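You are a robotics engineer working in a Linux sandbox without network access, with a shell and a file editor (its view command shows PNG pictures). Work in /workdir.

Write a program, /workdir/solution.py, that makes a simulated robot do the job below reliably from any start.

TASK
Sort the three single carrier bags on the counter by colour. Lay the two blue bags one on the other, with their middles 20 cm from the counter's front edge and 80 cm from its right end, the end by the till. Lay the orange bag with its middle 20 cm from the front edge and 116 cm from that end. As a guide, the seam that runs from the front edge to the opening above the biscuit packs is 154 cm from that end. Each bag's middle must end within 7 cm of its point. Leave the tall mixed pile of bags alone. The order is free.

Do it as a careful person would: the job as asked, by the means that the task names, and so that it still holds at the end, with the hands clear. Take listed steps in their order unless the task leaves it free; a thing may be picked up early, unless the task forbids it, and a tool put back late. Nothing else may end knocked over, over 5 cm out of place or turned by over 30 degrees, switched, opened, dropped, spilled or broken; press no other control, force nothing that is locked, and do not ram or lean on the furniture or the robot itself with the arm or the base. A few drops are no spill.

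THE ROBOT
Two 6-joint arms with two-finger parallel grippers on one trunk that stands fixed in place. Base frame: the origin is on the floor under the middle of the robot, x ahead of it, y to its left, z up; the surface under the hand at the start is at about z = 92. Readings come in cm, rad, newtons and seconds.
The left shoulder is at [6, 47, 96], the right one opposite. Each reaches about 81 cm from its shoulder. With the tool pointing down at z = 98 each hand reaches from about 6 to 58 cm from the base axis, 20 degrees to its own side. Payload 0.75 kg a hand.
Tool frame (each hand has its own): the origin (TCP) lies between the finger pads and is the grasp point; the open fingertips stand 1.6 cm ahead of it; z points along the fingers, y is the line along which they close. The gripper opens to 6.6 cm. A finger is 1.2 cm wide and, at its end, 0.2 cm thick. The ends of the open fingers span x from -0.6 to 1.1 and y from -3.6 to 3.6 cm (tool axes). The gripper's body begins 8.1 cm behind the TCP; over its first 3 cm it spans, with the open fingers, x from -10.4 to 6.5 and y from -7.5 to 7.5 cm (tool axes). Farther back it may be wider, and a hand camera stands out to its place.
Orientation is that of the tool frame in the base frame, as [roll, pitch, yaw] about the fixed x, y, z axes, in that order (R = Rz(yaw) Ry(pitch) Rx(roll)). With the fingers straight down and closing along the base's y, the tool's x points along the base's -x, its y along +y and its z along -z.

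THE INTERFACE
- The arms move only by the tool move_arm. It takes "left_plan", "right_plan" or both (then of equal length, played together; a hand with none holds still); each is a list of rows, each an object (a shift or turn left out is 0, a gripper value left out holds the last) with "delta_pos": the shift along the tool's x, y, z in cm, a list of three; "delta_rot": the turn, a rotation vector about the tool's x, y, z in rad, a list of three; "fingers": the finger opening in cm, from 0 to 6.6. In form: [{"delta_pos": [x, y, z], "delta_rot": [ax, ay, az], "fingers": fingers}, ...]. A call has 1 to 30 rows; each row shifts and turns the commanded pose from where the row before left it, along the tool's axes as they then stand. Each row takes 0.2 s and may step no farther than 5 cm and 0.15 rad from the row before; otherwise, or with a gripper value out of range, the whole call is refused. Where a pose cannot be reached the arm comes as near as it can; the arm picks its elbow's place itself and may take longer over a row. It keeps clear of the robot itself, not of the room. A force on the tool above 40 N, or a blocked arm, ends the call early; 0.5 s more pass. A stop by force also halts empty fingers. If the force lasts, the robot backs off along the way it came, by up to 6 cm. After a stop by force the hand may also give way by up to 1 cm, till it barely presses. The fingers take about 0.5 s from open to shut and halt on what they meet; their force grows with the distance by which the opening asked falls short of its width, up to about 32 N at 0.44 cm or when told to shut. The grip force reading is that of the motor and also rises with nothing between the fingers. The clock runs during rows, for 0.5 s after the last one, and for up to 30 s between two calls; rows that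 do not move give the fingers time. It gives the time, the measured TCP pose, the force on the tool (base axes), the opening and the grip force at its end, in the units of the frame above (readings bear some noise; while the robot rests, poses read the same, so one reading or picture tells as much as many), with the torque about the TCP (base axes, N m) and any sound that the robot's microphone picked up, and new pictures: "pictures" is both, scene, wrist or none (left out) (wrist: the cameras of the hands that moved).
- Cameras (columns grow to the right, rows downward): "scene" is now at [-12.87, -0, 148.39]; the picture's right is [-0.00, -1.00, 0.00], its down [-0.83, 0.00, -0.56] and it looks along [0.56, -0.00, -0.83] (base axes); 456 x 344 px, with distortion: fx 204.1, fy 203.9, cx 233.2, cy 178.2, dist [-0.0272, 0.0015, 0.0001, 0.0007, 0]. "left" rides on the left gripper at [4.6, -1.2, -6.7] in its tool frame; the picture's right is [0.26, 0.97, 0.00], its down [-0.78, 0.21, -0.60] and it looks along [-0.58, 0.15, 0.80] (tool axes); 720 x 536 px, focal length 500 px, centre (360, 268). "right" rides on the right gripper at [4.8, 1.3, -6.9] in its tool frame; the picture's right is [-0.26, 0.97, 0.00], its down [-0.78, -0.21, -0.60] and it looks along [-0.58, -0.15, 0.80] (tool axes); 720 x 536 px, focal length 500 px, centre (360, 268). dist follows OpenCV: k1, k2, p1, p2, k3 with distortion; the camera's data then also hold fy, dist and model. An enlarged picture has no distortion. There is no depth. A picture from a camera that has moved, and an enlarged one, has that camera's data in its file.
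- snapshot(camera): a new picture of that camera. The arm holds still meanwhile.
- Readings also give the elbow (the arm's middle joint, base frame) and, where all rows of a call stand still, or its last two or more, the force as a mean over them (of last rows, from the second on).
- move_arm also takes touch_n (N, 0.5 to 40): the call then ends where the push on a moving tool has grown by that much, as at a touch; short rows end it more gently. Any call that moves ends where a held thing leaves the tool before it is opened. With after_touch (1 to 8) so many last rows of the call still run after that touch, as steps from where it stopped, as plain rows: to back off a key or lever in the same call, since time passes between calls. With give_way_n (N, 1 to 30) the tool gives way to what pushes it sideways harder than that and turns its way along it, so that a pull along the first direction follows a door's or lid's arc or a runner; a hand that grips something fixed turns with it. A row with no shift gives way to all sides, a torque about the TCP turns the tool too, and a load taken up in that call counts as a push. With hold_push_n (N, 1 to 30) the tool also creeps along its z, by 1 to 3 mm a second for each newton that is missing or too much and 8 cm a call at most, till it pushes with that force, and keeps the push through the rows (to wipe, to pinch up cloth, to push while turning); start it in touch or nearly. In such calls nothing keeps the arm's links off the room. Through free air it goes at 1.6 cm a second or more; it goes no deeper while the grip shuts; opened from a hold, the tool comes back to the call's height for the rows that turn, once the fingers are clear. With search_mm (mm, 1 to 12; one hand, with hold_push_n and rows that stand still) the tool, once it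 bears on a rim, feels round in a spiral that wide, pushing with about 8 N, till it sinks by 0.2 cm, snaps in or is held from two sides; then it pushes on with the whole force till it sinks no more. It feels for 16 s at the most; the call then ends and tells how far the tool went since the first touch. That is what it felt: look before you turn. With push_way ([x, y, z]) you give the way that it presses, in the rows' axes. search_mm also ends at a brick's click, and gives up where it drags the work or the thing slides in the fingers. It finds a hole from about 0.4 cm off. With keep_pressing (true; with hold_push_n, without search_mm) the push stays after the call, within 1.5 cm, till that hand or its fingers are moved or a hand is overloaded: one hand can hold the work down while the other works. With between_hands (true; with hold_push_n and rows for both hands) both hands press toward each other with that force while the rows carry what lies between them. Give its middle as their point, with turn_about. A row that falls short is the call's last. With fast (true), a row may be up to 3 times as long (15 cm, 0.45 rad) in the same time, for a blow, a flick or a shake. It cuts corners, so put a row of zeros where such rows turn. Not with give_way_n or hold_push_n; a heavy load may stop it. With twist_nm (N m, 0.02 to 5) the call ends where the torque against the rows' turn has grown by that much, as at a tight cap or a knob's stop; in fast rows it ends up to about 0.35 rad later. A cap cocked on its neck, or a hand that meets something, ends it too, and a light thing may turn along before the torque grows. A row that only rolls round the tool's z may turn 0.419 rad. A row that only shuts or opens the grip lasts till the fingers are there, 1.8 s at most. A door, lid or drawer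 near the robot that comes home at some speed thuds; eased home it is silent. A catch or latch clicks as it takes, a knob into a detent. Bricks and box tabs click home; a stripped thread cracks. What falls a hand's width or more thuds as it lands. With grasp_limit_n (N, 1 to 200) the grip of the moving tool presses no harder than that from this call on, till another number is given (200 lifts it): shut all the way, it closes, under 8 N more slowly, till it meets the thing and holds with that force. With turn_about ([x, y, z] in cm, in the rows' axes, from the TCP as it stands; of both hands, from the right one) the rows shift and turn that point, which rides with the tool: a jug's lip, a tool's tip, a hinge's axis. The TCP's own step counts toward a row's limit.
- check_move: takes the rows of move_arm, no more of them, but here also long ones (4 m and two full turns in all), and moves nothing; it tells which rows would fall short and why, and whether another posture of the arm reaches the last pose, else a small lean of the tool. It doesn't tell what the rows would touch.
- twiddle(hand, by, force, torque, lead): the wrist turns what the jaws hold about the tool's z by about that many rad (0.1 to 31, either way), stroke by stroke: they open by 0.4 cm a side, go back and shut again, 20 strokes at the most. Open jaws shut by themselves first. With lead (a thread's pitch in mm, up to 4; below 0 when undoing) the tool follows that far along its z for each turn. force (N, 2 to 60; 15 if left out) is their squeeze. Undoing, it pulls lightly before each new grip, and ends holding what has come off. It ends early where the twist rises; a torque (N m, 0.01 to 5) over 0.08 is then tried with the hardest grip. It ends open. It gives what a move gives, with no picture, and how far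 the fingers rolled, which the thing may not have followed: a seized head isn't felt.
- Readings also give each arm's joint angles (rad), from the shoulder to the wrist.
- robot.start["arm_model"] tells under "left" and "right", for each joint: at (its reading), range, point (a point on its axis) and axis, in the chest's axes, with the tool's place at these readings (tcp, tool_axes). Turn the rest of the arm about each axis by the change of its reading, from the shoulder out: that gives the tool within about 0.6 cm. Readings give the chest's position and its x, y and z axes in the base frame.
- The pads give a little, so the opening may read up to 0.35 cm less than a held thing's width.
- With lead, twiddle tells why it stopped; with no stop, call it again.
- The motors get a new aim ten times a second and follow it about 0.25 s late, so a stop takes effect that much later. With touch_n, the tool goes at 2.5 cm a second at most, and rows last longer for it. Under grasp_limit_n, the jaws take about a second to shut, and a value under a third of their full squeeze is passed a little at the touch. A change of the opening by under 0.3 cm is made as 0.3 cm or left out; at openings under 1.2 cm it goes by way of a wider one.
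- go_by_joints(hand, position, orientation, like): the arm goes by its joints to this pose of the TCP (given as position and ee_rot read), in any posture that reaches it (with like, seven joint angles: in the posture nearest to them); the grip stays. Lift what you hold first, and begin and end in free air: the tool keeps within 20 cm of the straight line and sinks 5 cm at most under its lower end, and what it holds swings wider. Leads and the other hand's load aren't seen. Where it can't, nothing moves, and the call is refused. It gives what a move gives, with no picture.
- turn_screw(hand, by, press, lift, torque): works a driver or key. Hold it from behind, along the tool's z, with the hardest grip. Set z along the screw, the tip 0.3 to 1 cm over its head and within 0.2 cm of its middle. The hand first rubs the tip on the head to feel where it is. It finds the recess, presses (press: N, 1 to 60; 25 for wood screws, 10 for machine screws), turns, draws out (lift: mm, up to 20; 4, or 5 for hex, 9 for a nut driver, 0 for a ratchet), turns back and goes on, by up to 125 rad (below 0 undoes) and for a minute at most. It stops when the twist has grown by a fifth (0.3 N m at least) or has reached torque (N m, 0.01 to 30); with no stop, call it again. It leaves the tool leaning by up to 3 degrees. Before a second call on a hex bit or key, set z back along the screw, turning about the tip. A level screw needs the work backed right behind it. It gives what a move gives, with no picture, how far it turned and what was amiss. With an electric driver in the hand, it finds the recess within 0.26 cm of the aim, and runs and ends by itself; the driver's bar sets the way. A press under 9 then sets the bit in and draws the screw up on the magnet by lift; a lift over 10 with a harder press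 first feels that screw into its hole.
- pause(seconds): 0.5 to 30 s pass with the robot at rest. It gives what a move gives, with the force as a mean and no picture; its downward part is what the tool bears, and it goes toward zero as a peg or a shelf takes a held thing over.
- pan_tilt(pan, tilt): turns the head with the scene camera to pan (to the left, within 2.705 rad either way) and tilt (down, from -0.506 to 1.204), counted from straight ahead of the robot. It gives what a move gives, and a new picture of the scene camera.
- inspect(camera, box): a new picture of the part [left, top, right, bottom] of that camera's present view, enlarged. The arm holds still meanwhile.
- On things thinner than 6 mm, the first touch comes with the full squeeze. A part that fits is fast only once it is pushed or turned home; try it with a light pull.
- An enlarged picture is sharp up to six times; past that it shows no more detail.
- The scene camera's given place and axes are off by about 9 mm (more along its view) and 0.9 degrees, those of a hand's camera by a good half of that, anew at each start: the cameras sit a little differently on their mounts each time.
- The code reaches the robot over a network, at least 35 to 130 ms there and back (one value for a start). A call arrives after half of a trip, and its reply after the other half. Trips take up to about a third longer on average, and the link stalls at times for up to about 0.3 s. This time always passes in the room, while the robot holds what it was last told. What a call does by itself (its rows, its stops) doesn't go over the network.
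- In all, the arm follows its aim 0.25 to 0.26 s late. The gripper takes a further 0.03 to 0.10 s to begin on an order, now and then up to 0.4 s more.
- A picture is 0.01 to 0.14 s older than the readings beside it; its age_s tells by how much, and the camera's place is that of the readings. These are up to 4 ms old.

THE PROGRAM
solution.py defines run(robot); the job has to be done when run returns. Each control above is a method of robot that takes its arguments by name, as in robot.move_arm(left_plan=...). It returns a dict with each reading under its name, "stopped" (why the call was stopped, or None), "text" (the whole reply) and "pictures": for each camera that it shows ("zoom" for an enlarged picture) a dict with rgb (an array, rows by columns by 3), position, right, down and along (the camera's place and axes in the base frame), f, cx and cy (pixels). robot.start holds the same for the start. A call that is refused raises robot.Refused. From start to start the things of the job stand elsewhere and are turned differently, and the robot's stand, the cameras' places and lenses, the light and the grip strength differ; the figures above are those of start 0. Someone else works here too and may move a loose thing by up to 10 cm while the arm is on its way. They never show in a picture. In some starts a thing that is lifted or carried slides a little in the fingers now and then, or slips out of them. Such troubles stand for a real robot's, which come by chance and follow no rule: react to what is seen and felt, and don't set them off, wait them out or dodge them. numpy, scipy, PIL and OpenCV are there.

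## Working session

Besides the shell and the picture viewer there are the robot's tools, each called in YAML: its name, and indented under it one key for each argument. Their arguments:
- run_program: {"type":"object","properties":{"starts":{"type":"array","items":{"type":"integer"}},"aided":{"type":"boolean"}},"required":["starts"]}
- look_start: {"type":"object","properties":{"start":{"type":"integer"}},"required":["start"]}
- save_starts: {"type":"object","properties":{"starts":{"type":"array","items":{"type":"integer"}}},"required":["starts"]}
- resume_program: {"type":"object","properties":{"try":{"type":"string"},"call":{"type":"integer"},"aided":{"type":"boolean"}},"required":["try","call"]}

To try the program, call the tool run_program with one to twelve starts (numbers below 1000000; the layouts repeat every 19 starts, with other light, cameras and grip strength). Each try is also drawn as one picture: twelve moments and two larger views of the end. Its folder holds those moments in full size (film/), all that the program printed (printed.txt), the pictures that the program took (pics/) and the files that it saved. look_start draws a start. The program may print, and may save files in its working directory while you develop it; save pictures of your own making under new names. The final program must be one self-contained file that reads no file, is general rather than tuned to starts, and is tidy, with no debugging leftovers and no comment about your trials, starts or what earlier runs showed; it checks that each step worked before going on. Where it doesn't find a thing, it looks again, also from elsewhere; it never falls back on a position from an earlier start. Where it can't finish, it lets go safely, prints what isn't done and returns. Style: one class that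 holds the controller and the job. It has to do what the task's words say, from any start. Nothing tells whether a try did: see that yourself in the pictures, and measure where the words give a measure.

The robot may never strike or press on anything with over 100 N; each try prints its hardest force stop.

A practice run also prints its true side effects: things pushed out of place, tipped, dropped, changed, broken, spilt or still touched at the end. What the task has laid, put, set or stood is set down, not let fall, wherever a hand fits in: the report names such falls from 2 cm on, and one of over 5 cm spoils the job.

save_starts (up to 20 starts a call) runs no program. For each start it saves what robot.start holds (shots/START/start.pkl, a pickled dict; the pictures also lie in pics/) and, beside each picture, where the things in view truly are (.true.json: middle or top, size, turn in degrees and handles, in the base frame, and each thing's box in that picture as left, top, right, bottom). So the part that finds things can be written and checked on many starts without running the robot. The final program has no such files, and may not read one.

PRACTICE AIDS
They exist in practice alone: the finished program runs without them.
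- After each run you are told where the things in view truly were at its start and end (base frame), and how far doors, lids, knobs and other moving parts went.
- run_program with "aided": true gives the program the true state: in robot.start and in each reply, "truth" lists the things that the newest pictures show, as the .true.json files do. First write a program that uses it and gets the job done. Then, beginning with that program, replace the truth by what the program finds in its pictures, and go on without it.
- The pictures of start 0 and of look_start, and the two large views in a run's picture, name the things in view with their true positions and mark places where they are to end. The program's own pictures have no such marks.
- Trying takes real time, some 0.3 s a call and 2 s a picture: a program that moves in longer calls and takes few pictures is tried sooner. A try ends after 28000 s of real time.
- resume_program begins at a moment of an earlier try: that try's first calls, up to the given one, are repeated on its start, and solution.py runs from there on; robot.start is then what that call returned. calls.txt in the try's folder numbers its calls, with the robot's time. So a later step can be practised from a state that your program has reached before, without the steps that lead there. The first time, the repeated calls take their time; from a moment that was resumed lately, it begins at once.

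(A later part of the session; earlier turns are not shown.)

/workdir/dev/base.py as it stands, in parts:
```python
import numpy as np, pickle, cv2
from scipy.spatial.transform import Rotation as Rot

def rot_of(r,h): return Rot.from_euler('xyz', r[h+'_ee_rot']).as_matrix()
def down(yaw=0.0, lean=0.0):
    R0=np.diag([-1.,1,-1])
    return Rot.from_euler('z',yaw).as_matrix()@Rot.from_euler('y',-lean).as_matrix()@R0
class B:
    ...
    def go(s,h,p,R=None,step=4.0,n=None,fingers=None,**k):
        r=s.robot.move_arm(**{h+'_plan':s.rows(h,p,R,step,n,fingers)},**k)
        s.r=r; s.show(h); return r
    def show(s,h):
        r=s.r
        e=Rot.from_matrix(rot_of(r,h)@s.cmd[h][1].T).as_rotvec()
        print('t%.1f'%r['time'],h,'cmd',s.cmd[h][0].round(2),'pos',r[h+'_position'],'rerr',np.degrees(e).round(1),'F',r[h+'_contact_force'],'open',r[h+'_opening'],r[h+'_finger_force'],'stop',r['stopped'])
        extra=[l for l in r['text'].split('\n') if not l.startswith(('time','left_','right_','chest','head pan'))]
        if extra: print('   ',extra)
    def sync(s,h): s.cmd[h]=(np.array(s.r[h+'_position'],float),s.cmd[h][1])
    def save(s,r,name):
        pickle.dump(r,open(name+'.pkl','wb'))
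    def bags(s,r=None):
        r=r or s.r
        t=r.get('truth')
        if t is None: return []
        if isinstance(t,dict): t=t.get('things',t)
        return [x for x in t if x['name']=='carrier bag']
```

View /workdir/m.png

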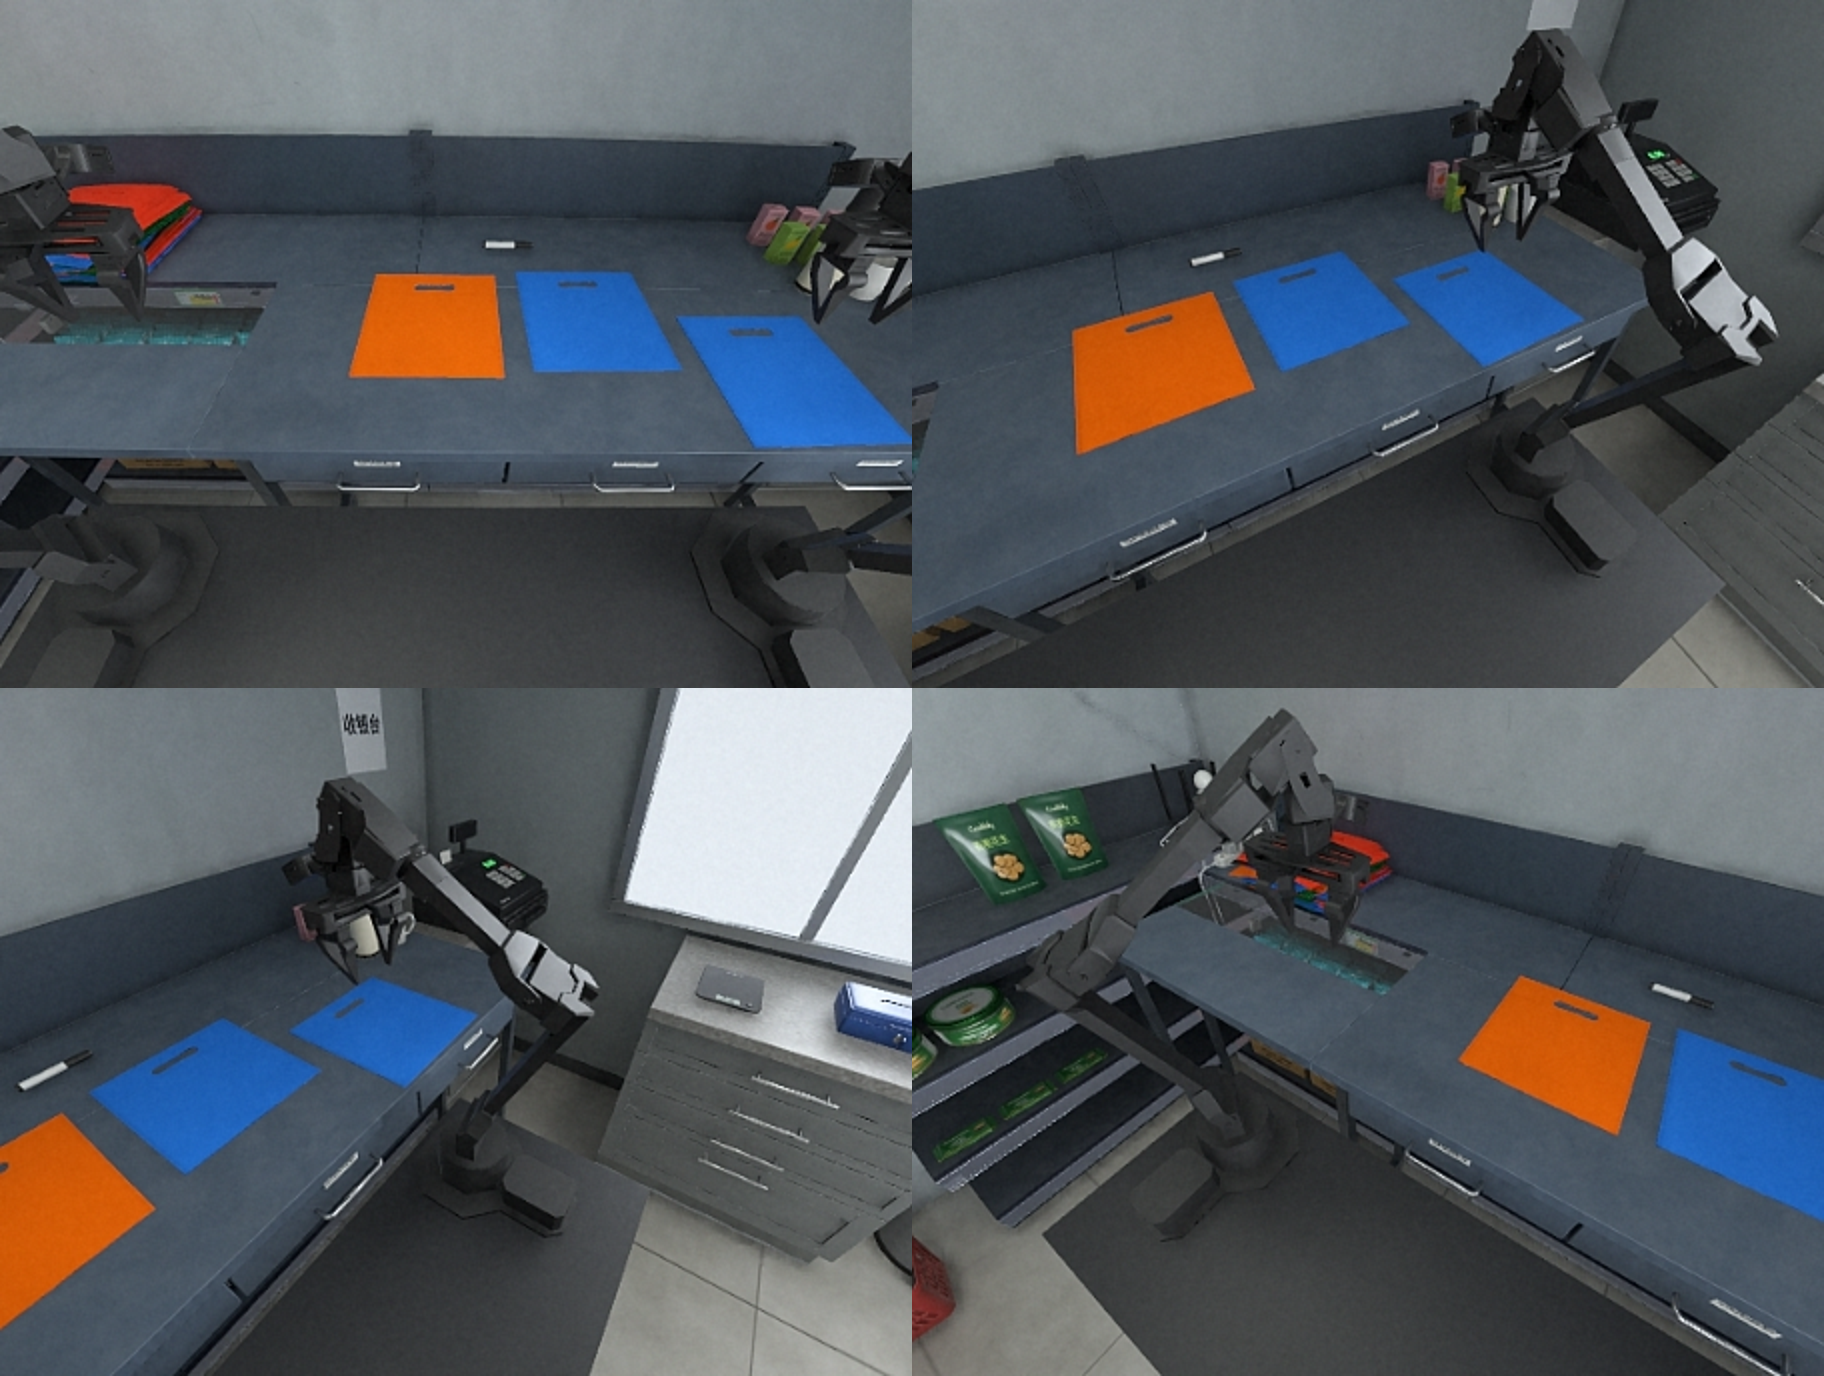

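```bash
cd /workdir; cat > dev/util.py <<'EOF'
import numpy as np, cv2, pickle, json
from PIL import Image
def project(p,P):
    d=np.asarray(P,float)-p['position']
    z=d@p['along']; x=d@p['right']/z; y=d@p['down']/z
    if 'dist' in p:
        k1,k2,p1,p2,k3=p['dist']; r2=x*x+y*y
        g=1+k1*r2+k2*r2*r2+k3*r2**3
        x,y=x*g+2*p1*x*y+p2*(r2+2*x*x), y*g+p1*(r2+2*y*y)+2*p2*x*y
    u=p['f']*x+p['cx']; v=p.get('fy',p['f'])*y+p['cy']
    u[z<1]=-1e4
    return u,v
def ortho(p,x0=10,x1=110,y0=-130,y1=90,s=8,z=92):
    X,Y=np.meshgrid(x1-np.arange(int((x1-x0)*s))/s,y1-np.arange(int((y1-y0)*s))/s,indexing='ij')
    u,v=project(p,np.stack([X,Y,np.full_like(X,z)],-1))
    return cv2.remap(p['rgb'],u.astype('f4'),v.astype('f4'),cv2.INTER_CUBIC)
def load(f):
    p={k:(np.array(v) if isinstance(v,list) else v) for k,v in json.load(open(f[:-4]+'.json')).items()}
    p['rgb']=np.array(Image.open(f).convert('RGB')); return p
EOF
python3 -c "
import sys; sys.path.insert(0,'dev')
from util import *
o=[]
for f in ['004_scene','006_scene']:
    im=ortho(load('runs/003_start0/pics/'+f+'.png'))
    im=np.clip(im*1.6,0,255).astype('u1')
    for (x,y) in [(23,-109),(23,45),(43,-29),(43,7),(39.4,20.7),(73.4,-8.8),(24,-49.8),(58.8,-78.3),(23,0)]:
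        cv2.circle(im,(int((90-y)*8),int((110-x)*8)),4,(255,0,255),1)
    o.append(im)
Image.fromarray(np.vstack(o)).save('m.png')
"
```

```text
(no output)
```

View /workdir/m.png

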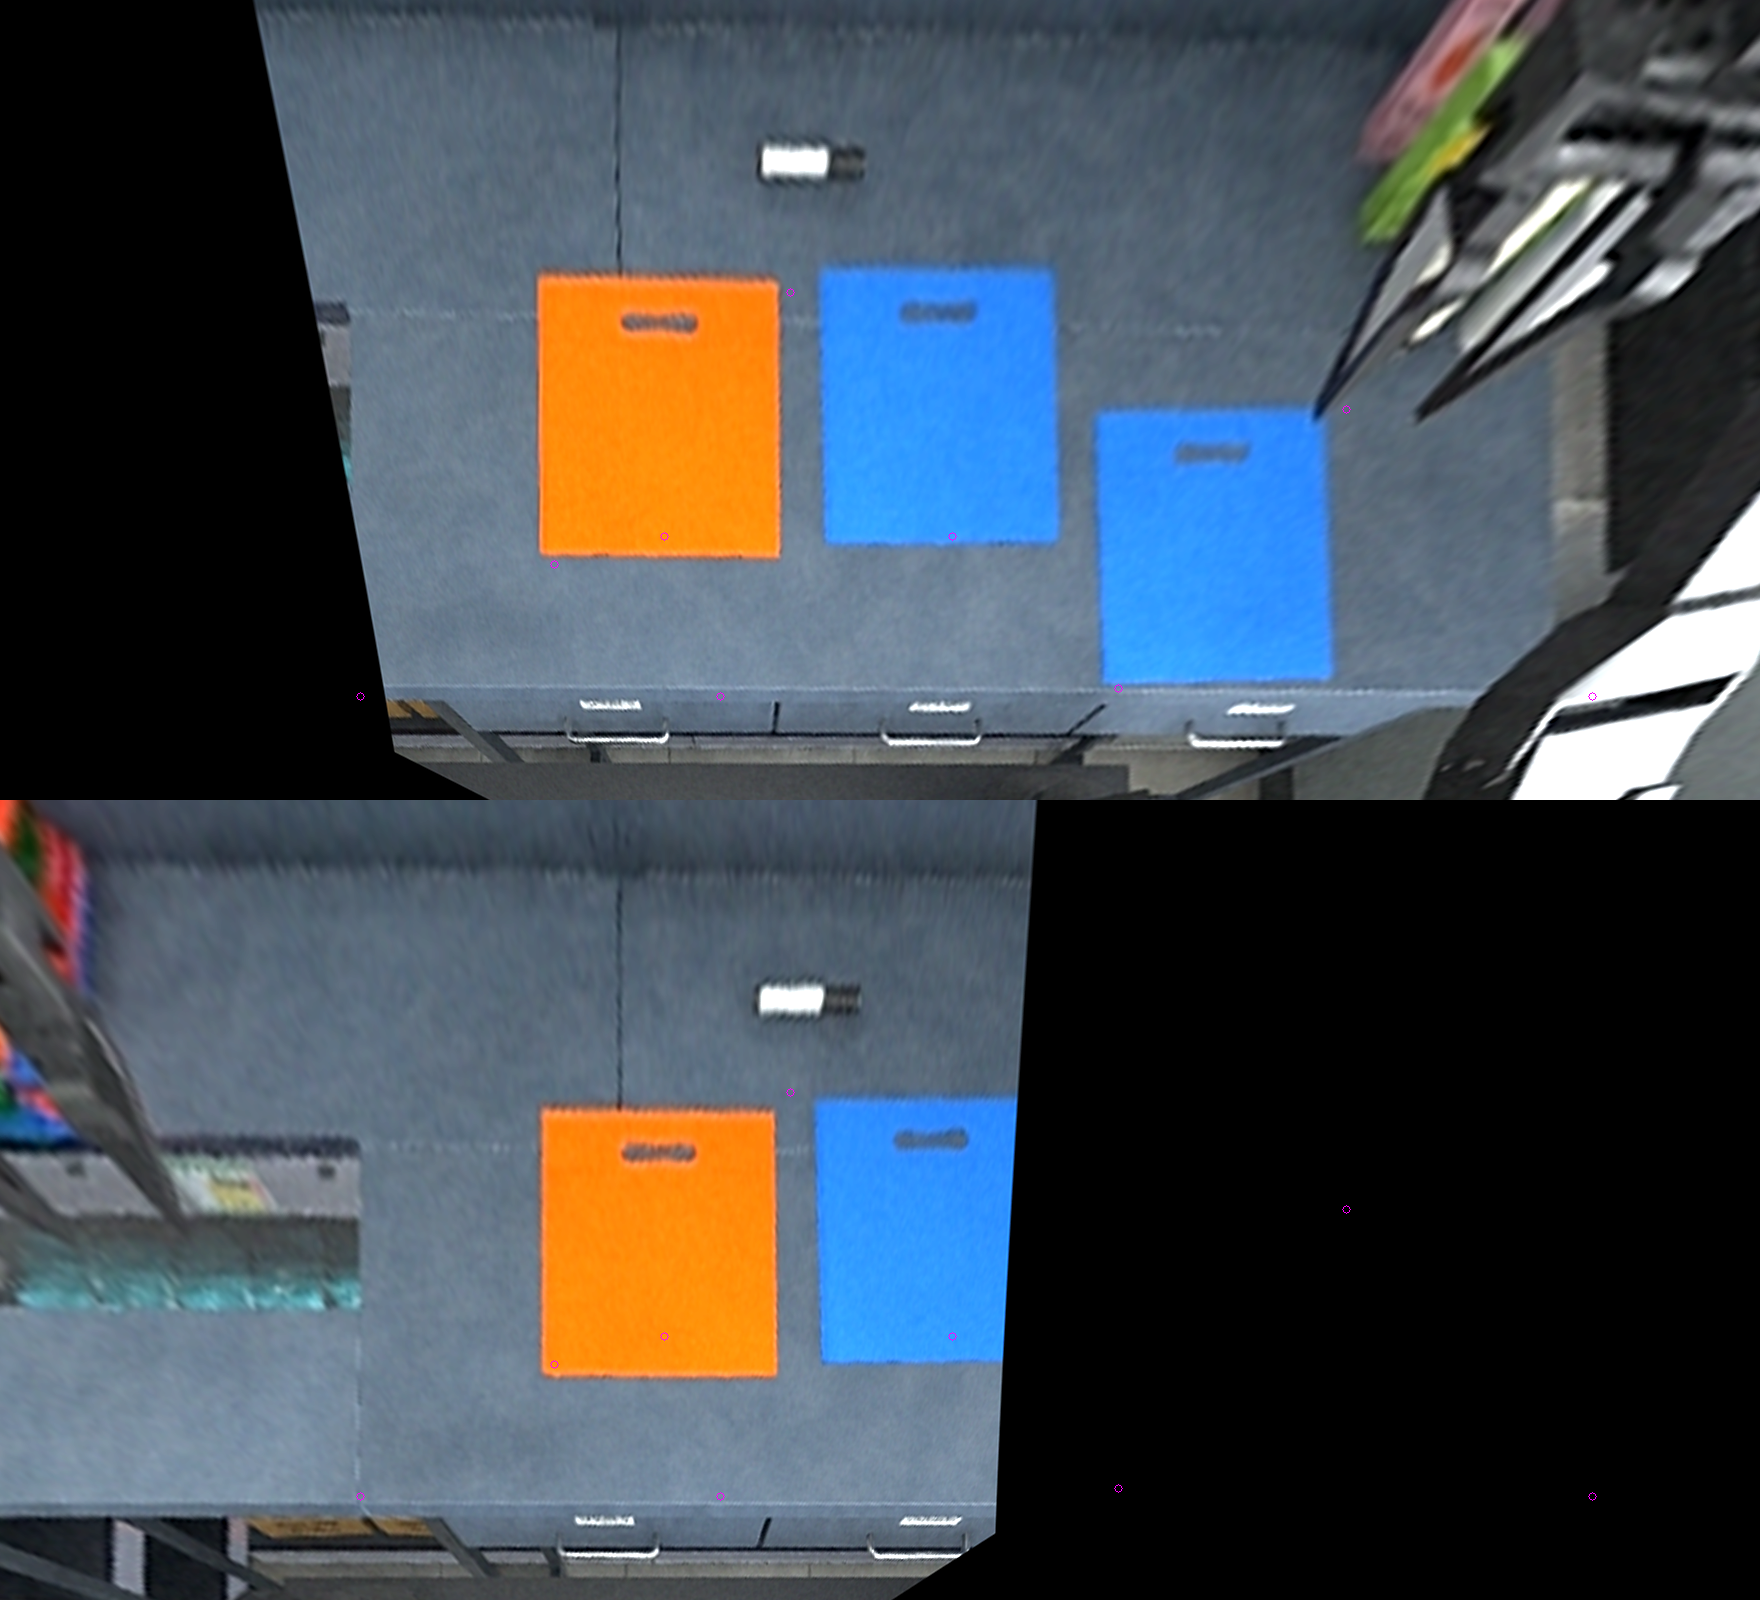

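```bash
cd /workdir; cat dev/base.py > solution.py; cat >> solution.py <<'EOF'
def tb(b,r=None):
    for x in b.bags(r): print('      bag',x['centre'],x['own_corners'],x['lies_open'])
def run(robot):
    b=B(robot)
    b.go('left',[25,45,115],down(0))
    robot.pan_tilt(pan=-0.4,tilt=0.85)
    h='right'
    b.go(h,[46,-29,99],down(0),fingers=6.6)
    b.go(h,[46,-29,96.5],down(0),n=5,pictures='both')
    b.go(h,[46,-29,92],down(0),n=9,touch_n=5)
    b.sync(h)
    b.go(h,b.cmd[h][0],n=4,hold_push_n=6,pictures='both')
    b.sync(h)
    b.go(h,b.cmd[h][0],n=8,fingers=0,hold_push_n=6,pictures='both'); tb(b)
    b.sync(h)
    b.go(h,b.cmd[h][0]+[0,0,4],n=4,pictures='both'); tb(b)
    b.go(h,b.cmd[h][0]+[-17,0,0],step=1.5,pictures='both'); tb(b)
    b.go(h,b.cmd[h][0]+[0,0,-3],n=4); 
    b.go(h,b.cmd[h][0],n=4,fingers=6.6,pictures='both'); tb(b)
    b.go(h,b.cmd[h][0]+[0,0,15],pictures='both'); tb(b)
EOF
```

```text
(no output)
```

run_program:
  starts: [0]
  aided: true

```text
start 0: the program ran to its end; ended at 24 s after 12 calls; force stops 0; side effects: none; picture: runs/004_start0/film.png
truly, at the start (base frame, cm): carrier bag middle [58.0, 6.0, 92.1], its own corners [[39.4, 20.7, 92.1], [39.4, -8.8, 92.1], [73.4, -8.8, 92.1], [73.4, 20.7, 92.1]], 100% lying open; packing counter top [64.0, -32.5, 92.0], turned -90.0 degrees; carrier bag middle [60.0, -29.0, 92.1], its own corners [[41.1, -14.6, 92.1], [41.6, -44.1, 92.1], [75.6, -43.5, 92.1], [75.1, -14.0, 92.1]], 100% lying open; carrier bag middle [43.0, -64.0, 92.1], its own corners [[24.0, -49.8, 92.1], [24.8, -79.3, 92.1], [58.8, -78.3, 92.1], [58.0, -48.8, 92.1]], 100% lying open; spares drawer middle [34.2, 14.0, 82.8], slid to 0.0 (shut 0.0, open 25.0); stationery drawer middle [34.2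, -31.5, 82.8], slid to 0.0 (shut 0.0, open 25.0)
truly, at the end (base frame, cm): carrier bag middle [58.0, 6.0, 92.1], its own corners [[39.4, 20.7, 92.1], [39.4, -8.8, 92.1], [73.4, -8.7, 92.1], [73.4, 20.8, 92.1]], 100% lying open; packing counter top [64.0, -32.5, 92.0], turned -90.0 degrees; carrier bag middle [42.2, -25.5, 92.2], its own corners [[21.9, -14.1, 92.1], [27.7, -41.3, 92.1], [59.0, -38.3, 92.1], [55.3, -9.1, 92.1]], 100% lying open; carrier bag middle [43.0, -64.0, 92.1], its own corners [[24.0, -49.8, 92.1], [24.8, -79.3, 92.1], [58.8, -78.3, 92.1], [58.0, -48.8, 92.1]], 100% lying open; stationery drawer middle [34.2, -31.5, 82.8], slid to 0.0 (shut 0.0, open 25.0)
truly, parts that move: spares drawer slides from 0 (shut) to 250 (open) mm: 0 at the start, 0 to 0 on the way, 0 at the end; stationery drawer slides from 0 (shut) to 250 (open) mm: 0 at the start, 0 to 0 on the way, 0 at the end
, 92.1], [24.8, -79.3, 92.1], [58.8, -78.3, 92.1], [58.0, -48.8, 92.1]] 1.0
t15.7 right cmd [ 46.25 -28.82  97.77] pos [45.87, -29.08, 95.81] rerr [-0.5  0.9  0. ] F [-10.1, -3.7, -7.7] open 0.28 4.3 stop None
    ["right joints allow a turn about the tool's z of: [2.618, -3.491]"]
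      bag [58.0, 6.0, 92.1] [[39.4, 20.7, 92.1], [39.4, -8.8, 92.1], [73.4, -8.7, 92.1], [73.4, 20.8, 92.1]] 1.0
      bag [58.2, -25.8, 92.4] [[37.3, -17.7, 92.1], [43.9, -39.7, 92.1], [75.3, -37.9, 92.1], [69.9, -8.9, 92.1]] 0.96
      bag [43.0, -64.0, 92.1] [[24.0, -49.8, 92.1], [24.8, -79.3, 92.1], [58.8, -78.3, 92.1], [58.0, -48.8, 92.1]] 1.0
t18.8 right cmd [ 29.25 -28.82  97.77] pos [29.17, -28.98, 96.22] rerr [-0.9  0.5 -0.1] F [12.1, 9.2, 3.5] open 0.28 4.4 stop None
    ["right joints allow a turn about the tool's z of: [2.269, -3.665]"]
      bag [58.0, 6.0, 92.1] [[39.4, 20.7, 92.1], [39.4, -8.8, 92.1], [73.4, -8.7, 92.1], [73.4, 20.8, 92.1]] 1.0
      bag [41.5, -25.8, 92.5] [[20.6, -17.7, 92.1], [27.3, -39.7, 92.1], [58.6, -37.9, 92.1], [53.3, -8.9, 92.1]] 0.95
      bag [43.0, -64.0, 92.1] [[24.0, -49.8, 92.1], [24.8, -79.3, 92.1], [58.8, -78.3, 92.1], [58.0, -48.8, 92.1]] 1.0
t20.3 right cmd [ 29.25 -28.82  94.77] pos [29.23, -28.79, 94.59] rerr [ 0.8 -1.5 -0.1] F [2.2, 2.1, 16.8] open 0.3 4.9 stop None
    ["right joints allow a turn about the tool's z of: [2.269, -3.665]"]
t22.9 right cmd [ 29.25 -28.82  94.77] pos [29.31, -28.77, 94.6] rerr [ 0.8 -1.7  0. ] F [2.8, 1.3, 1.8] open 6.56 0.0 stop None
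    ["right joints allow a turn about the tool's z of: [2.269, -3.665]"]
      bag [58.0, 6.0, 92.1] [[39.4, 20.7, 92.1], [39.4, -8.8, 92.1], [73.4, -8.7, 92.1], [73.4, 20.8, 92.1]] 1.0
      bag [42.2, -25.5, 92.2] [[21.9, -14.1, 92.1], [27.7, -41.3, 92.1], [59.0, -38.3, 92.1], [55.3, -9.1, 92.1]] 1.0
      bag [43.0, -64.0, 92.1] [[24.0, -49.8, 92.1], [24.8, -79.3, 92.1], [58.8, -78.3, 92.1], [58.0, -48.8, 92.1]] 1.0
t24.3 right cmd [ 29.25 -28.82 109.77] pos [28.98, -28.98, 107.76] rerr [-0.8  0.6 -0.1] F [0.2, -0.4, -7.9] open 6.56 0.1 stop None
    ["right joints allow a turn about the tool's z of: [2.269, -3.665]"]
      bag [58.0, 6.0, 92.1] [[39.4, 20.7, 92.1], [39.4, -8.8, 92.1], [73.4, -8.7, 92.1], [73.4, 20.8, 92.1]] 1.0
      bag [42.2, -25.5, 92.2] [[21.9, -14.1, 92.1], [27.7, -41.3, 92.1], [59.0, -38.3, 92.1], [55.3, -9.1, 92.1]] 1.0
      bag [43.0, -64.0, 92.1] [[24.0, -49.8, 92.1], [24.8, -79.3, 92.1], [58.8, -78.3, 92.1], [58.0, -48.8, 92.1]] 1.0
```

```bash
cd /workdir; grep -v "bag \[58.0\|bag \[43.0" runs/004_start0/printed.txt | cut -c1-330; cat > dev/mont.py <<'EOF'
import sys,glob
from PIL import Image, ImageDraw
def mont(files,cols=4,w=456,out='/workdir/m.png'):
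    h=int(w*0.75); rows=(len(files)+cols-1)//cols
    W=Image.new('RGB',(w*cols,h*rows))
    for i,f in enumerate(files):
        im=Image.open(f).convert('RGB').resize((w,h),Image.BICUBIC); ImageDraw.Draw(im).text((3,3),'/'.join(f.split('/')[-3:]),fill=(255,255,0))
        W.paste(im,((i%cols)*w,(i//cols)*h))
    W.save(out)
if __name__=='__main__':
    mont(sys.argv[3:],int(sys.argv[1]),int(sys.argv[2]))
EOF
python3 dev/mont.py 4 456 $(ls runs/004_start0/pics/*.png | tail -14)
```

```text
t2.8 left cmd [ 25.  45. 115.] pos [25.22, 45.26, 114.62] rerr [-1.3  0.  -0.1] F [6.3, -1.3, 3.0] open 6.6 0.0 stop None
    ["left joints allow a turn about the tool's z of: [2.967, -2.967]"]
t5.6 right cmd [ 46. -29.  99.] pos [45.64, -29.23, 99.37] rerr [-0.2  0.3  0.1] F [-15.3, -7.2, -5.1] open 6.6 0.1 stop None
    ["right joints allow a turn about the tool's z of: [2.618, -3.491]"]
t7.1 right cmd [ 46.  -29.   96.5] pos [46.05, -28.94, 97.24] rerr [ 0.3 -0.7  0.1] F [3.8, 1.4, 7.7] open 6.6 0.1 stop None
    ["right joints allow a turn about the tool's z of: [2.618, -3.491]"]
t9.6 right cmd [ 46. -29.  92.] pos [46.11, -28.96, 93.77] rerr [ 0.2 -0.8 -0. ] F [-3.2, -1.2, -1.9] open 6.6 0.1 stop stopped in row 9 (right hand): the force on the tool changed by as much as was asked; the commanded pose now lies on the row's line, as far along as the tool got
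    ["right joints allow a turn about the tool's z of: [2.618, -3.491]", "stopped in row 9 (right hand): the force on the tool changed by as much as was asked; the commanded pose now lies on the row's line, as far along as the tool got"]
t11.0 right cmd [ 46.11 -28.96  93.77] pos [46.21, -28.9, 93.75] rerr [ 0.4 -1.   0.1] F [3.9, 3.3, 13.8] open 6.6 0.0 stop None
    ["right joints allow a turn about the tool's z of: [2.618, -3.491]"]
t14.2 right cmd [ 46.21 -28.9   93.75] pos [46.25, -28.82, 93.77] rerr [ 0.6 -1.2  0. ] F [5.4, 1.9, 16.3] open 2.2 31.8 stop None
    ["right joints allow a turn about the tool's z of: [2.618, -3.491]"]
      bag [58.7, -26.0, 92.3] [[38.6, -17.0, 92.1], [45.9, -41.3, 92.1], [75.8, -37.9, 92.1], [70.3, -8.9, 92.1]] 0.96
t15.7 right cmd [ 46.25 -28.82  97.77] pos [45.87, -29.08, 95.81] rerr [-0.5  0.9  0. ] F [-10.1, -3.7, -7.7] open 0.28 4.3 stop None
    ["right joints allow a turn about the tool's z of: [2.618, -3.491]"]
      bag [58.2, -25.8, 92.4] [[37.3, -17.7, 92.1], [43.9, -39.7, 92.1], [75.3, -37.9, 92.1], [69.9, -8.9, 92.1]] 0.96
t18.8 right cmd [ 29.25 -28.82  97.77] pos [29.17, -28.98, 96.22] rerr [-0.9  0.5 -0.1] F [12.1, 9.2, 3.5] open 0.28 4.4 stop None
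    ["right joints allow a turn about the tool's z of: [2.269, -3.665]"]
      bag [41.5, -25.8, 92.5] [[20.6, -17.7, 92.1], [27.3, -39.7, 92.1], [58.6, -37.9, 92.1], [53.3, -8.9, 92.1]] 0.95
t20.3 right cmd [ 29.25 -28.82  94.77] pos [29.23, -28.79, 94.59] rerr [ 0.8 -1.5 -0.1] F [2.2, 2.1, 16.8] open 0.3 4.9 stop None
    ["right joints allow a turn about the tool's z of: [2.269, -3.665]"]
t22.9 right cmd [ 29.25 -28.82  94.77] pos [29.31, -28.77, 94.6] rerr [ 0.8 -1.7  0. ] F [2.8, 1.3, 1.8] open 6.56 0.0 stop None
    ["right joints allow a turn about the tool's z of: [2.269, -3.665]"]
      bag [42.2, -25.5, 92.2] [[21.9, -14.1, 92.1], [27.7, -41.3, 92.1], [59.0, -38.3, 92.1], [55.3, -9.1, 92.1]] 1.0
t24.3 right cmd [ 29.25 -28.82 109.77] pos [28.98, -28.98, 107.76] rerr [-0.8  0.6 -0.1] F [0.2, -0.4, -7.9] open 6.56 0.1 stop None
    ["right joints allow a turn about the tool's z of: [2.269, -3.665]"]
      bag [42.2, -25.5, 92.2] [[21.9, -14.1, 92.1], [27.7, -41.3, 92.1], [59.0, -38.3, 92.1], [55.3, -9.1, 92.1]] 1.0
```

View /workdir/m.png

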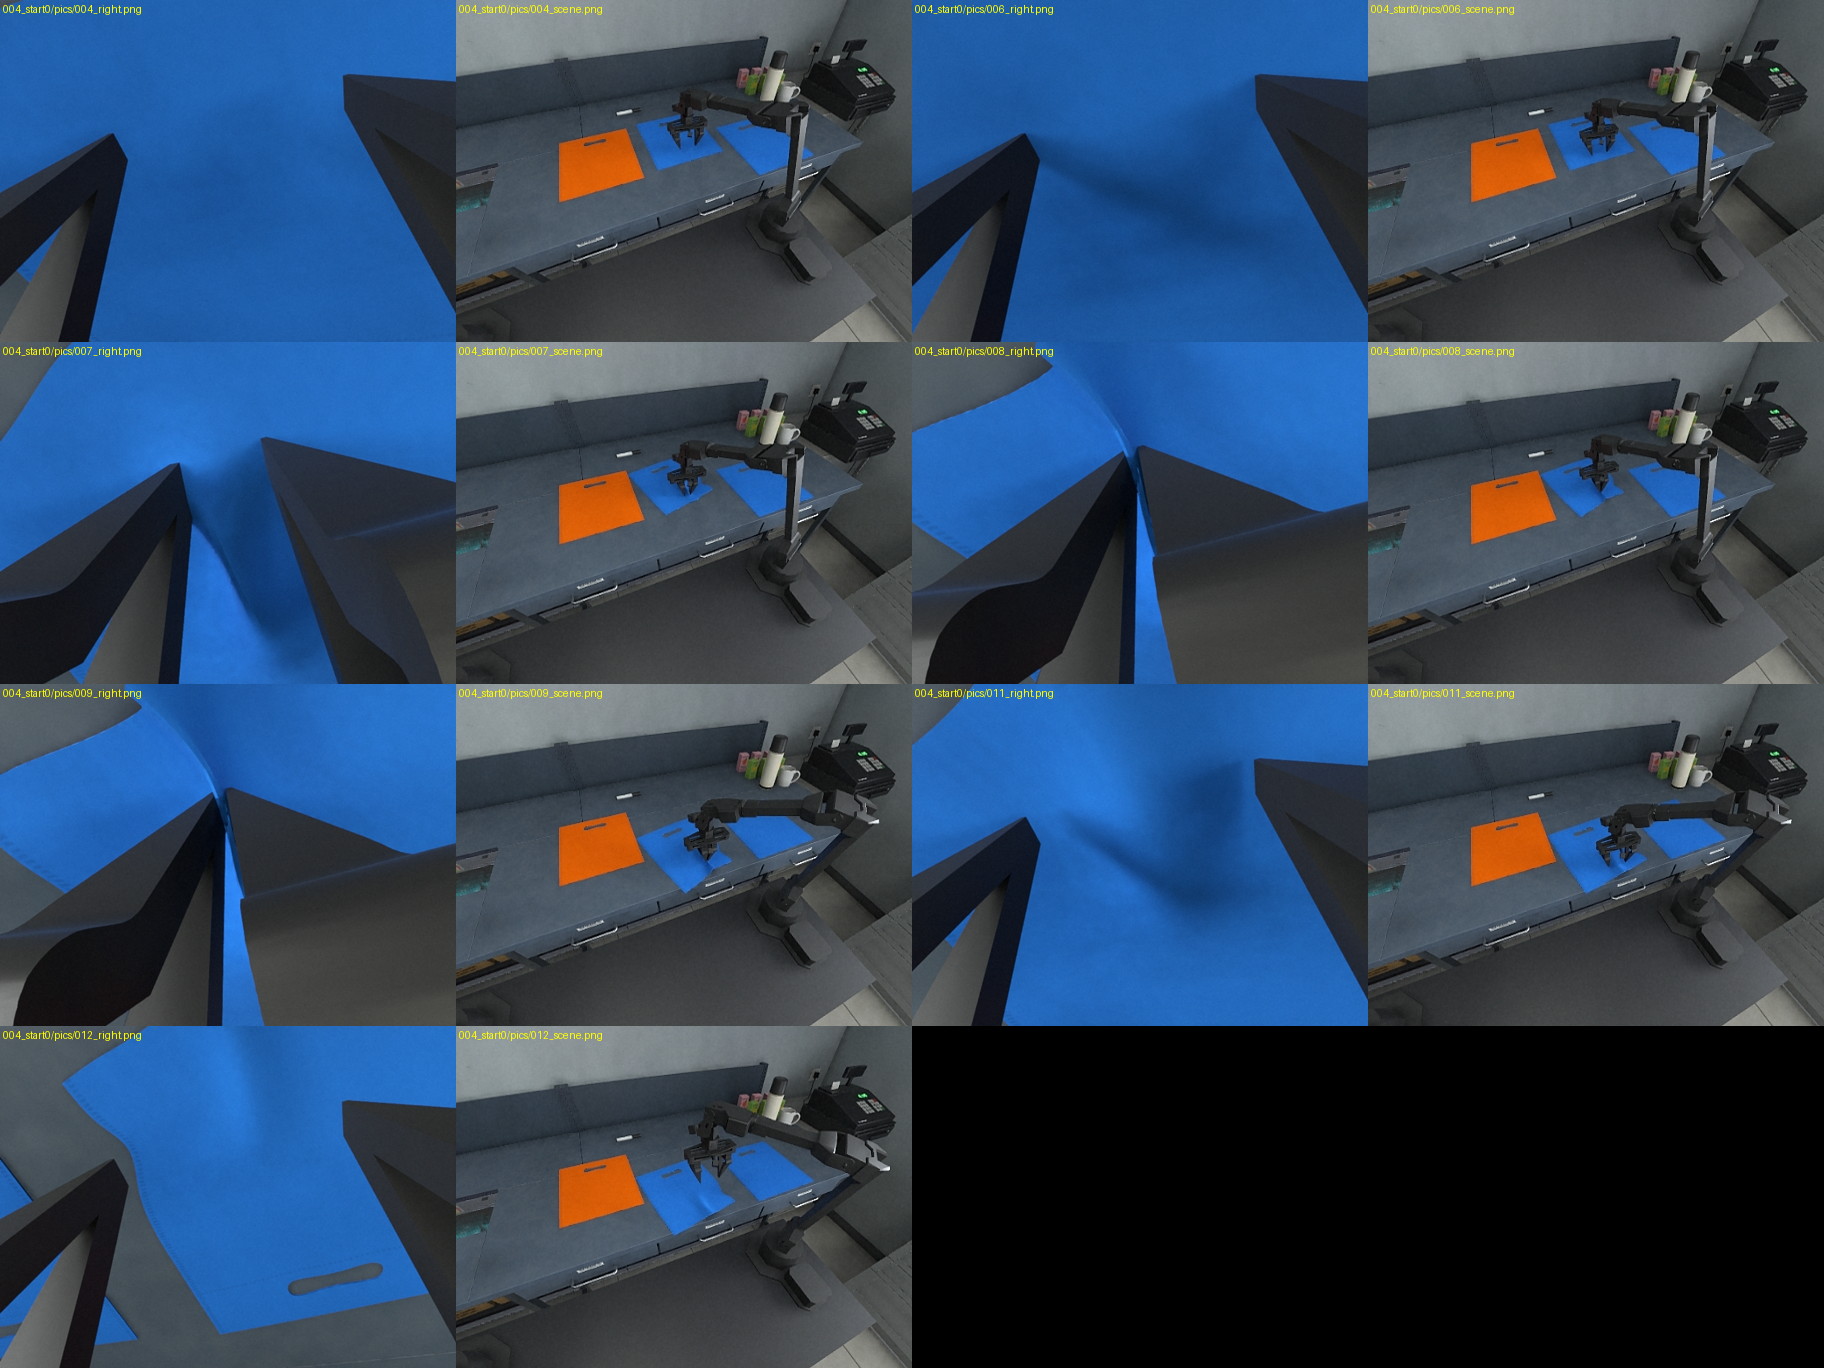

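```bash
cd /workdir; python3 - <<'EOF'
s=open('dev/base.py').read()
s=s.replace("import numpy as np, pickle, cv2","import numpy as np, pickle, cv2\n_log=open('log.txt','w')\ndef print(*a):\n    _log.write(' '.join(str(x) for x in a)+'\\n'); _log.flush()")
s=s.replace("'chest','head pan'))]","'chest','head pan','left joints','right joints','stopped in'))]").replace("'stop',r['stopped'])","'stop',(r['stopped'] or '')[:70])")
s+='''
_last={}
def tb(b,r=None):
    for x in b.bags(r):
        k=str(x['centre'])+str(x['own_corners'])
        if k not in _last: print('      bag',x['centre'],x['own_corners'],x['lies_open'],'top',x['top_z'])
        _last[k]=1
def pinch(b,h,xy,R,op=6.6,push=6,pic='both'):
    b.go(h,[xy[0],xy[1],99],R,fingers=op)
    b.go(h,[xy[0],xy[1],96.5],n=3)
    b.go(h,[xy[0],xy[1],92],n=9,touch_n=5)
    b.sync(h)
    b.go(h,b.cmd[h][0],n=3,hold_push_n=push)
    b.sync(h)
    b.go(h,b.cmd[h][0],n=4,fingers=0,hold_push_n=push,pictures=pic); tb(b)
    b.sync(h)
    return b.cmd[h][0].copy()
'''
open('dev/base.py','w').write(s)
EOF
cat dev/base.py > solution.py; cat >> solution.py <<'EOF'
def run(robot):
    b=B(robot)
    b.go('left',[25,45,115],down(0),fingers=0)
    robot.pan_tilt(pan=-0.4,tilt=0.85)
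    h='right'
    b.go(h,b.cmd[h][0],n=4,fingers=0,pictures='wrist')
    p=pinch(b,h,[46,-29],down(0),op=5)
    b.go(h,p+[0,0,4],n=4,pictures='both'); tb(b)
    b.go(h,p+[-17,0,4],step=1.5); tb(b)
    b.go(h,p+[-17,0,-1.5],n=8,touch_n=5); b.sync(h)
    b.go(h,b.cmd[h][0],n=4,fingers=6.6,hold_push_n=3); b.sync(h)
    b.go(h,b.cmd[h][0]+[0,0,15],pictures='both'); tb(b)
    p=pinch(b,h,[41.5,-53.5],down(np.pi/2),op=5)
    b.go(h,p+[0,0,4],n=4,pictures='both'); tb(b)
    b.go(h,p+[0,2,13],n=6,pictures='both'); tb(b)
    b.go(h,p+[0,14,13],step=1.5,pictures='scene'); tb(b)
    b.go(h,p+[0,26,13],step=1.5,pictures='scene'); tb(b)
    b.go(h,p+[0,35,3],step=1.5,pictures='scene'); tb(b)
    b.go(h,p+[0,35,-1.5],n=8,touch_n=5); b.sync(h)
    b.go(h,b.cmd[h][0],n=4,fingers=6.6,hold_push_n=3,pictures='scene'); b.sync(h)
    b.go(h,b.cmd[h][0]+[0,-25,20],pictures='both'); tb(b)
EOF
```

```text
(no output)
```

run_program:
  starts: [0]
  aided: true

```text
start 0: the program ran to its end; ended at 51 s after 26 calls; force stops 0; side effects: none; picture: runs/005_start0/film.png
truly, at the start (base frame, cm): carrier bag middle [58.0, 6.0, 92.1], its own corners [[39.4, 20.7, 92.1], [39.4, -8.8, 92.1], [73.4, -8.8, 92.1], [73.4, 20.7, 92.1]], 100% lying open; packing counter top [64.0, -32.5, 92.0], turned -90.0 degrees; carrier bag middle [60.0, -29.0, 92.1], its own corners [[41.1, -14.6, 92.1], [41.6, -44.1, 92.1], [75.6, -43.5, 92.1], [75.1, -14.0, 92.1]], 100% lying open; carrier bag middle [43.0, -64.0, 92.1], its own corners [[24.0, -49.8, 92.1], [24.8, -79.3, 92.1], [58.8, -78.3, 92.1], [58.0, -48.8, 92.1]], 100% lying open; spares drawer middle [34.2, 14.0, 82.8], slid to 0.0 (shut 0.0, open 25.0); stationery drawer middle [34.2, -31.5, 82.8], slid to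 0.0 (shut 0.0, open 25.0)
truly, at the end (base frame, cm): carrier bag middle [58.0, 6.0, 92.1], its own corners [[39.4, 20.7, 92.1], [39.4, -8.8, 92.1], [73.4, -8.8, 92.1], [73.4, 20.7, 92.1]], 100% lying open; packing counter top [64.0, -32.5, 92.0], turned -90.0 degrees; carrier bag middle [59.8, -28.0, 92.1], its own corners [[41.6, -12.8, 92.1], [40.9, -42.2, 92.1], [74.8, -43.2, 92.1], [75.6, -13.7, 92.1]], 100% lying open; carrier bag middle [42.6, -63.9, 92.1], its own corners [[23.1, -50.3, 92.1], [24.9, -79.8, 92.1], [58.8, -77.7, 92.1], [56.9, -48.2, 92.1]], 100% lying open; stationery drawer middle [34.2, -31.5, 82.8], slid to 0.0 (shut 0.0, open 25.0)
truly, parts that move: spares drawer slides from 0 (shut) to 250 (open) mm: 0 at the start, 0 to 0 on the way, 0 at the end; stationery drawer slides from 0 (shut) to 250 (open) mm: 0 at the start, 0 to 0 on the way, 0 at the end; cleaning drawer slides from 0 (shut) to 250 (open) mm: 0 at the start, 0 to 0 on the way, 0 at the end
```

```bash
cd /workdir; d=$(ls -d runs/* | tail -1); cut -c1-200 $d/log.txt; python3 dev/mont.py 4 456 $(ls $d/pics/*.png | tail -n +5)
```

```text
t2.8 left cmd [ 25.  45. 115.] pos [25.2, 45.24, 114.63] rerr [-0.8  0.1 -0.1] F [6.4, -1.4, 3.2] open 0.0 25.0 stop 
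t6.0 right cmd [ 37.98 -33.6  110.34] pos [37.94, -33.6, 110.35] rerr [-0.   0.1  0. ] F [-7.5, -3.1, -7.6] open 0.0 22.7 stop 
t7.4 right cmd [ 46. -29.  99.] pos [45.4, -29.25, 99.22] rerr [-0.2  0.3  0.1] F [-15.6, -7.2, -4.7] open 5.0 0.1 stop 
t8.6 right cmd [ 46.  -29.   96.5] pos [46.03, -29.0, 97.22] rerr [ 0.2 -0.6  0.1] F [3.6, 1.5, 6.9] open 5.0 0.0 stop 
t11.0 right cmd [ 46. -29.  92.] pos [46.16, -28.93, 93.77] rerr [ 0.2 -0.7 -0. ] F [-5.5, -3.0, -2.0] open 5.0 0.0 stop stopped in row 9 (right hand): the force on the tool changed by as muc
t12.2 right cmd [ 46.16 -28.93  93.77] pos [46.23, -28.9, 93.79] rerr [ 0.3 -0.9  0. ] F [3.4, 1.3, 9.1] open 5.0 0.1 stop 
t14.8 right cmd [ 46.23 -28.9   93.79] pos [46.4, -28.87, 93.75] rerr [ 0.5 -1.3 -0. ] F [1.9, 0.5, 9.7] open 0.0 24.8 stop 
      bag [58.0, 6.0, 92.1] [[39.4, 20.7, 92.1], [39.4, -8.8, 92.1], [73.4, -8.8, 92.1], [73.4, 20.7, 92.1]] 1.0 top 92.1
      bag [60.1, -27.9, 92.1] [[41.9, -12.8, 92.1], [41.0, -41.7, 92.1], [75.0, -43.1, 92.1], [75.9, -13.6, 92.1]] 1.0 top 92.1
      bag [43.0, -64.0, 92.1] [[24.0, -49.8, 92.1], [24.8, -79.3, 92.1], [58.8, -78.3, 92.1], [58.0, -48.8, 92.1]] 1.0 top 92.1
t16.2 right cmd [ 46.4  -28.87  97.75] pos [45.97, -29.07, 95.72] rerr [-0.5  1.3 -0. ] F [-5.9, -3.4, -8.4] open 0.0 25.4 stop 
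      bag [59.8, -28.0, 92.1] [[41.6, -12.8, 92.1], [40.9, -42.2, 92.1], [74.8, -43.2, 92.1], [75.6, -13.7, 92.1]] 1.0 top 92.1
t19.2 right cmd [ 29.4  -28.87  97.75] pos [29.3, -29.05, 96.53] rerr [-0.5  0.6 -0.1] F [13.2, 7.9, 3.8] open 0.0 25.1 stop 
t21.0 right cmd [ 29.4  -28.87  92.25] pos [28.94, -29.22, 95.11] rerr [-0.2  0.1 -0.1] F [-6.2, -6.2, -7.2] open 0.0 25.1 stop stopped in row 4 (right hand): the force on the tool changed by as muc
t22.8 right cmd [ 28.94 -29.22  95.11] pos [29.21, -29.02, 95.14] rerr [ 0.3 -0.7 -0.2] F [2.9, 0.4, 7.9] open 6.6 0.1 stop 
t24.2 right cmd [ 29.21 -29.02 110.14] pos [29.0, -28.95, 108.96] rerr [-0.8  0.7 -0.1] F [-0.1, -2.5, -9.3] open 6.6 0.0 stop 
t27.4 right cmd [ 41.5 -53.5  99. ] pos [40.83, -53.22, 98.53] rerr [ 0.7  0.4 -0.4] F [-13.4, 3.8, -3.0] open 4.98 0.1 stop 
t28.6 right cmd [ 41.5 -53.5  96.5] pos [41.45, -53.43, 96.5] rerr [ 0.3 -0.7 -0.2] F [2.5, -1.0, 7.1] open 4.98 0.0 stop 
t30.8 right cmd [ 41.5 -53.5  92. ] pos [41.39, -53.42, 93.8] rerr [ 0.3 -0.6 -0.2] F [-7.2, 1.7, -2.2] open 5.0 0.3 stop stopped in row 8 (right hand): the force on the tool changed by as muc
t32.0 right cmd [ 41.39 -53.42  93.8 ] pos [41.59, -53.47, 93.77] rerr [ 0.2 -1.2 -0.2] F [7.3, -0.5, 14.6] open 4.98 0.1 stop 
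t34.6 right cmd [ 41.59 -53.47  93.77] pos [41.65, -53.45, 93.74] rerr [ 0.1 -1.4 -0.3] F [1.4, -0.8, 10.3] open 0.0 25.1 stop 
      bag [42.9, -64.0, 92.1] [[23.8, -50.0, 92.1], [24.9, -79.5, 92.1], [58.9, -78.0, 92.1], [57.3, -48.5, 92.1]] 1.0 top 92.1
t36.5 right cmd [ 41.65 -53.45  97.74] pos [41.16, -53.3, 95.65] rerr [ 0.8  1.6 -0.2] F [1.1, 0.6, 0.4] open 0.0 24.5 stop stopped in row 4 (right hand): the held thing left the tool; the comma
      bag [42.6, -63.9, 92.1] [[23.1, -50.3, 92.1], [24.9, -79.8, 92.1], [58.8, -77.7, 92.1], [56.9, -48.2, 92.1]] 1.0 top 92.1
t38.3 right cmd [ 41.65 -51.45 106.74] pos [41.53, -51.59, 103.56] rerr [ 1.   3.  -0.3] F [-1.4, -0.4, -9.8] open 0.0 25.2 stop 
t40.5 right cmd [ 41.65 -39.45 106.74] pos [41.33, -39.68, 104.44] rerr [ 0.2  1.8 -0.2] F [-10.3, -3.0, -9.3] open 0.0 24.6 stop 
t42.7 right cmd [ 41.65 -27.45 106.74] pos [41.28, -27.86, 104.88] rerr [ 0.1  1.1 -0.2] F [-15.2, -8.5, -9.8] open 0.0 25.0 stop 
t45.1 right cmd [ 41.65 -18.45  96.74] pos [41.26, -18.82, 94.9] rerr [-0.4  1.5 -0.2] F [-13.4, -12.2, -2.1] open 0.0 25.2 stop 
t46.3 right cmd [ 41.65 -18.45  92.24] pos [41.29, -18.73, 94.76] rerr [-0.3  1.5 -0.1] F [-12.4, -9.0, -5.0] open 0.0 24.6 stop stopped in row 3 (right hand): the force on the tool changed by as muc
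t48.1 right cmd [ 41.29 -18.73  94.76] pos [41.47, -18.49, 94.53] rerr [ 0.1  0.9 -0.1] F [4.5, 3.4, 6.5] open 6.6 0.1 stop 
t50.5 right cmd [ 41.47 -43.49 114.53] pos [41.96, -43.36, 112.75] rerr [ 0.4  2.8 -0.3] F [-3.0, 1.2, -10.4] open 6.6 0.1 stop 
```

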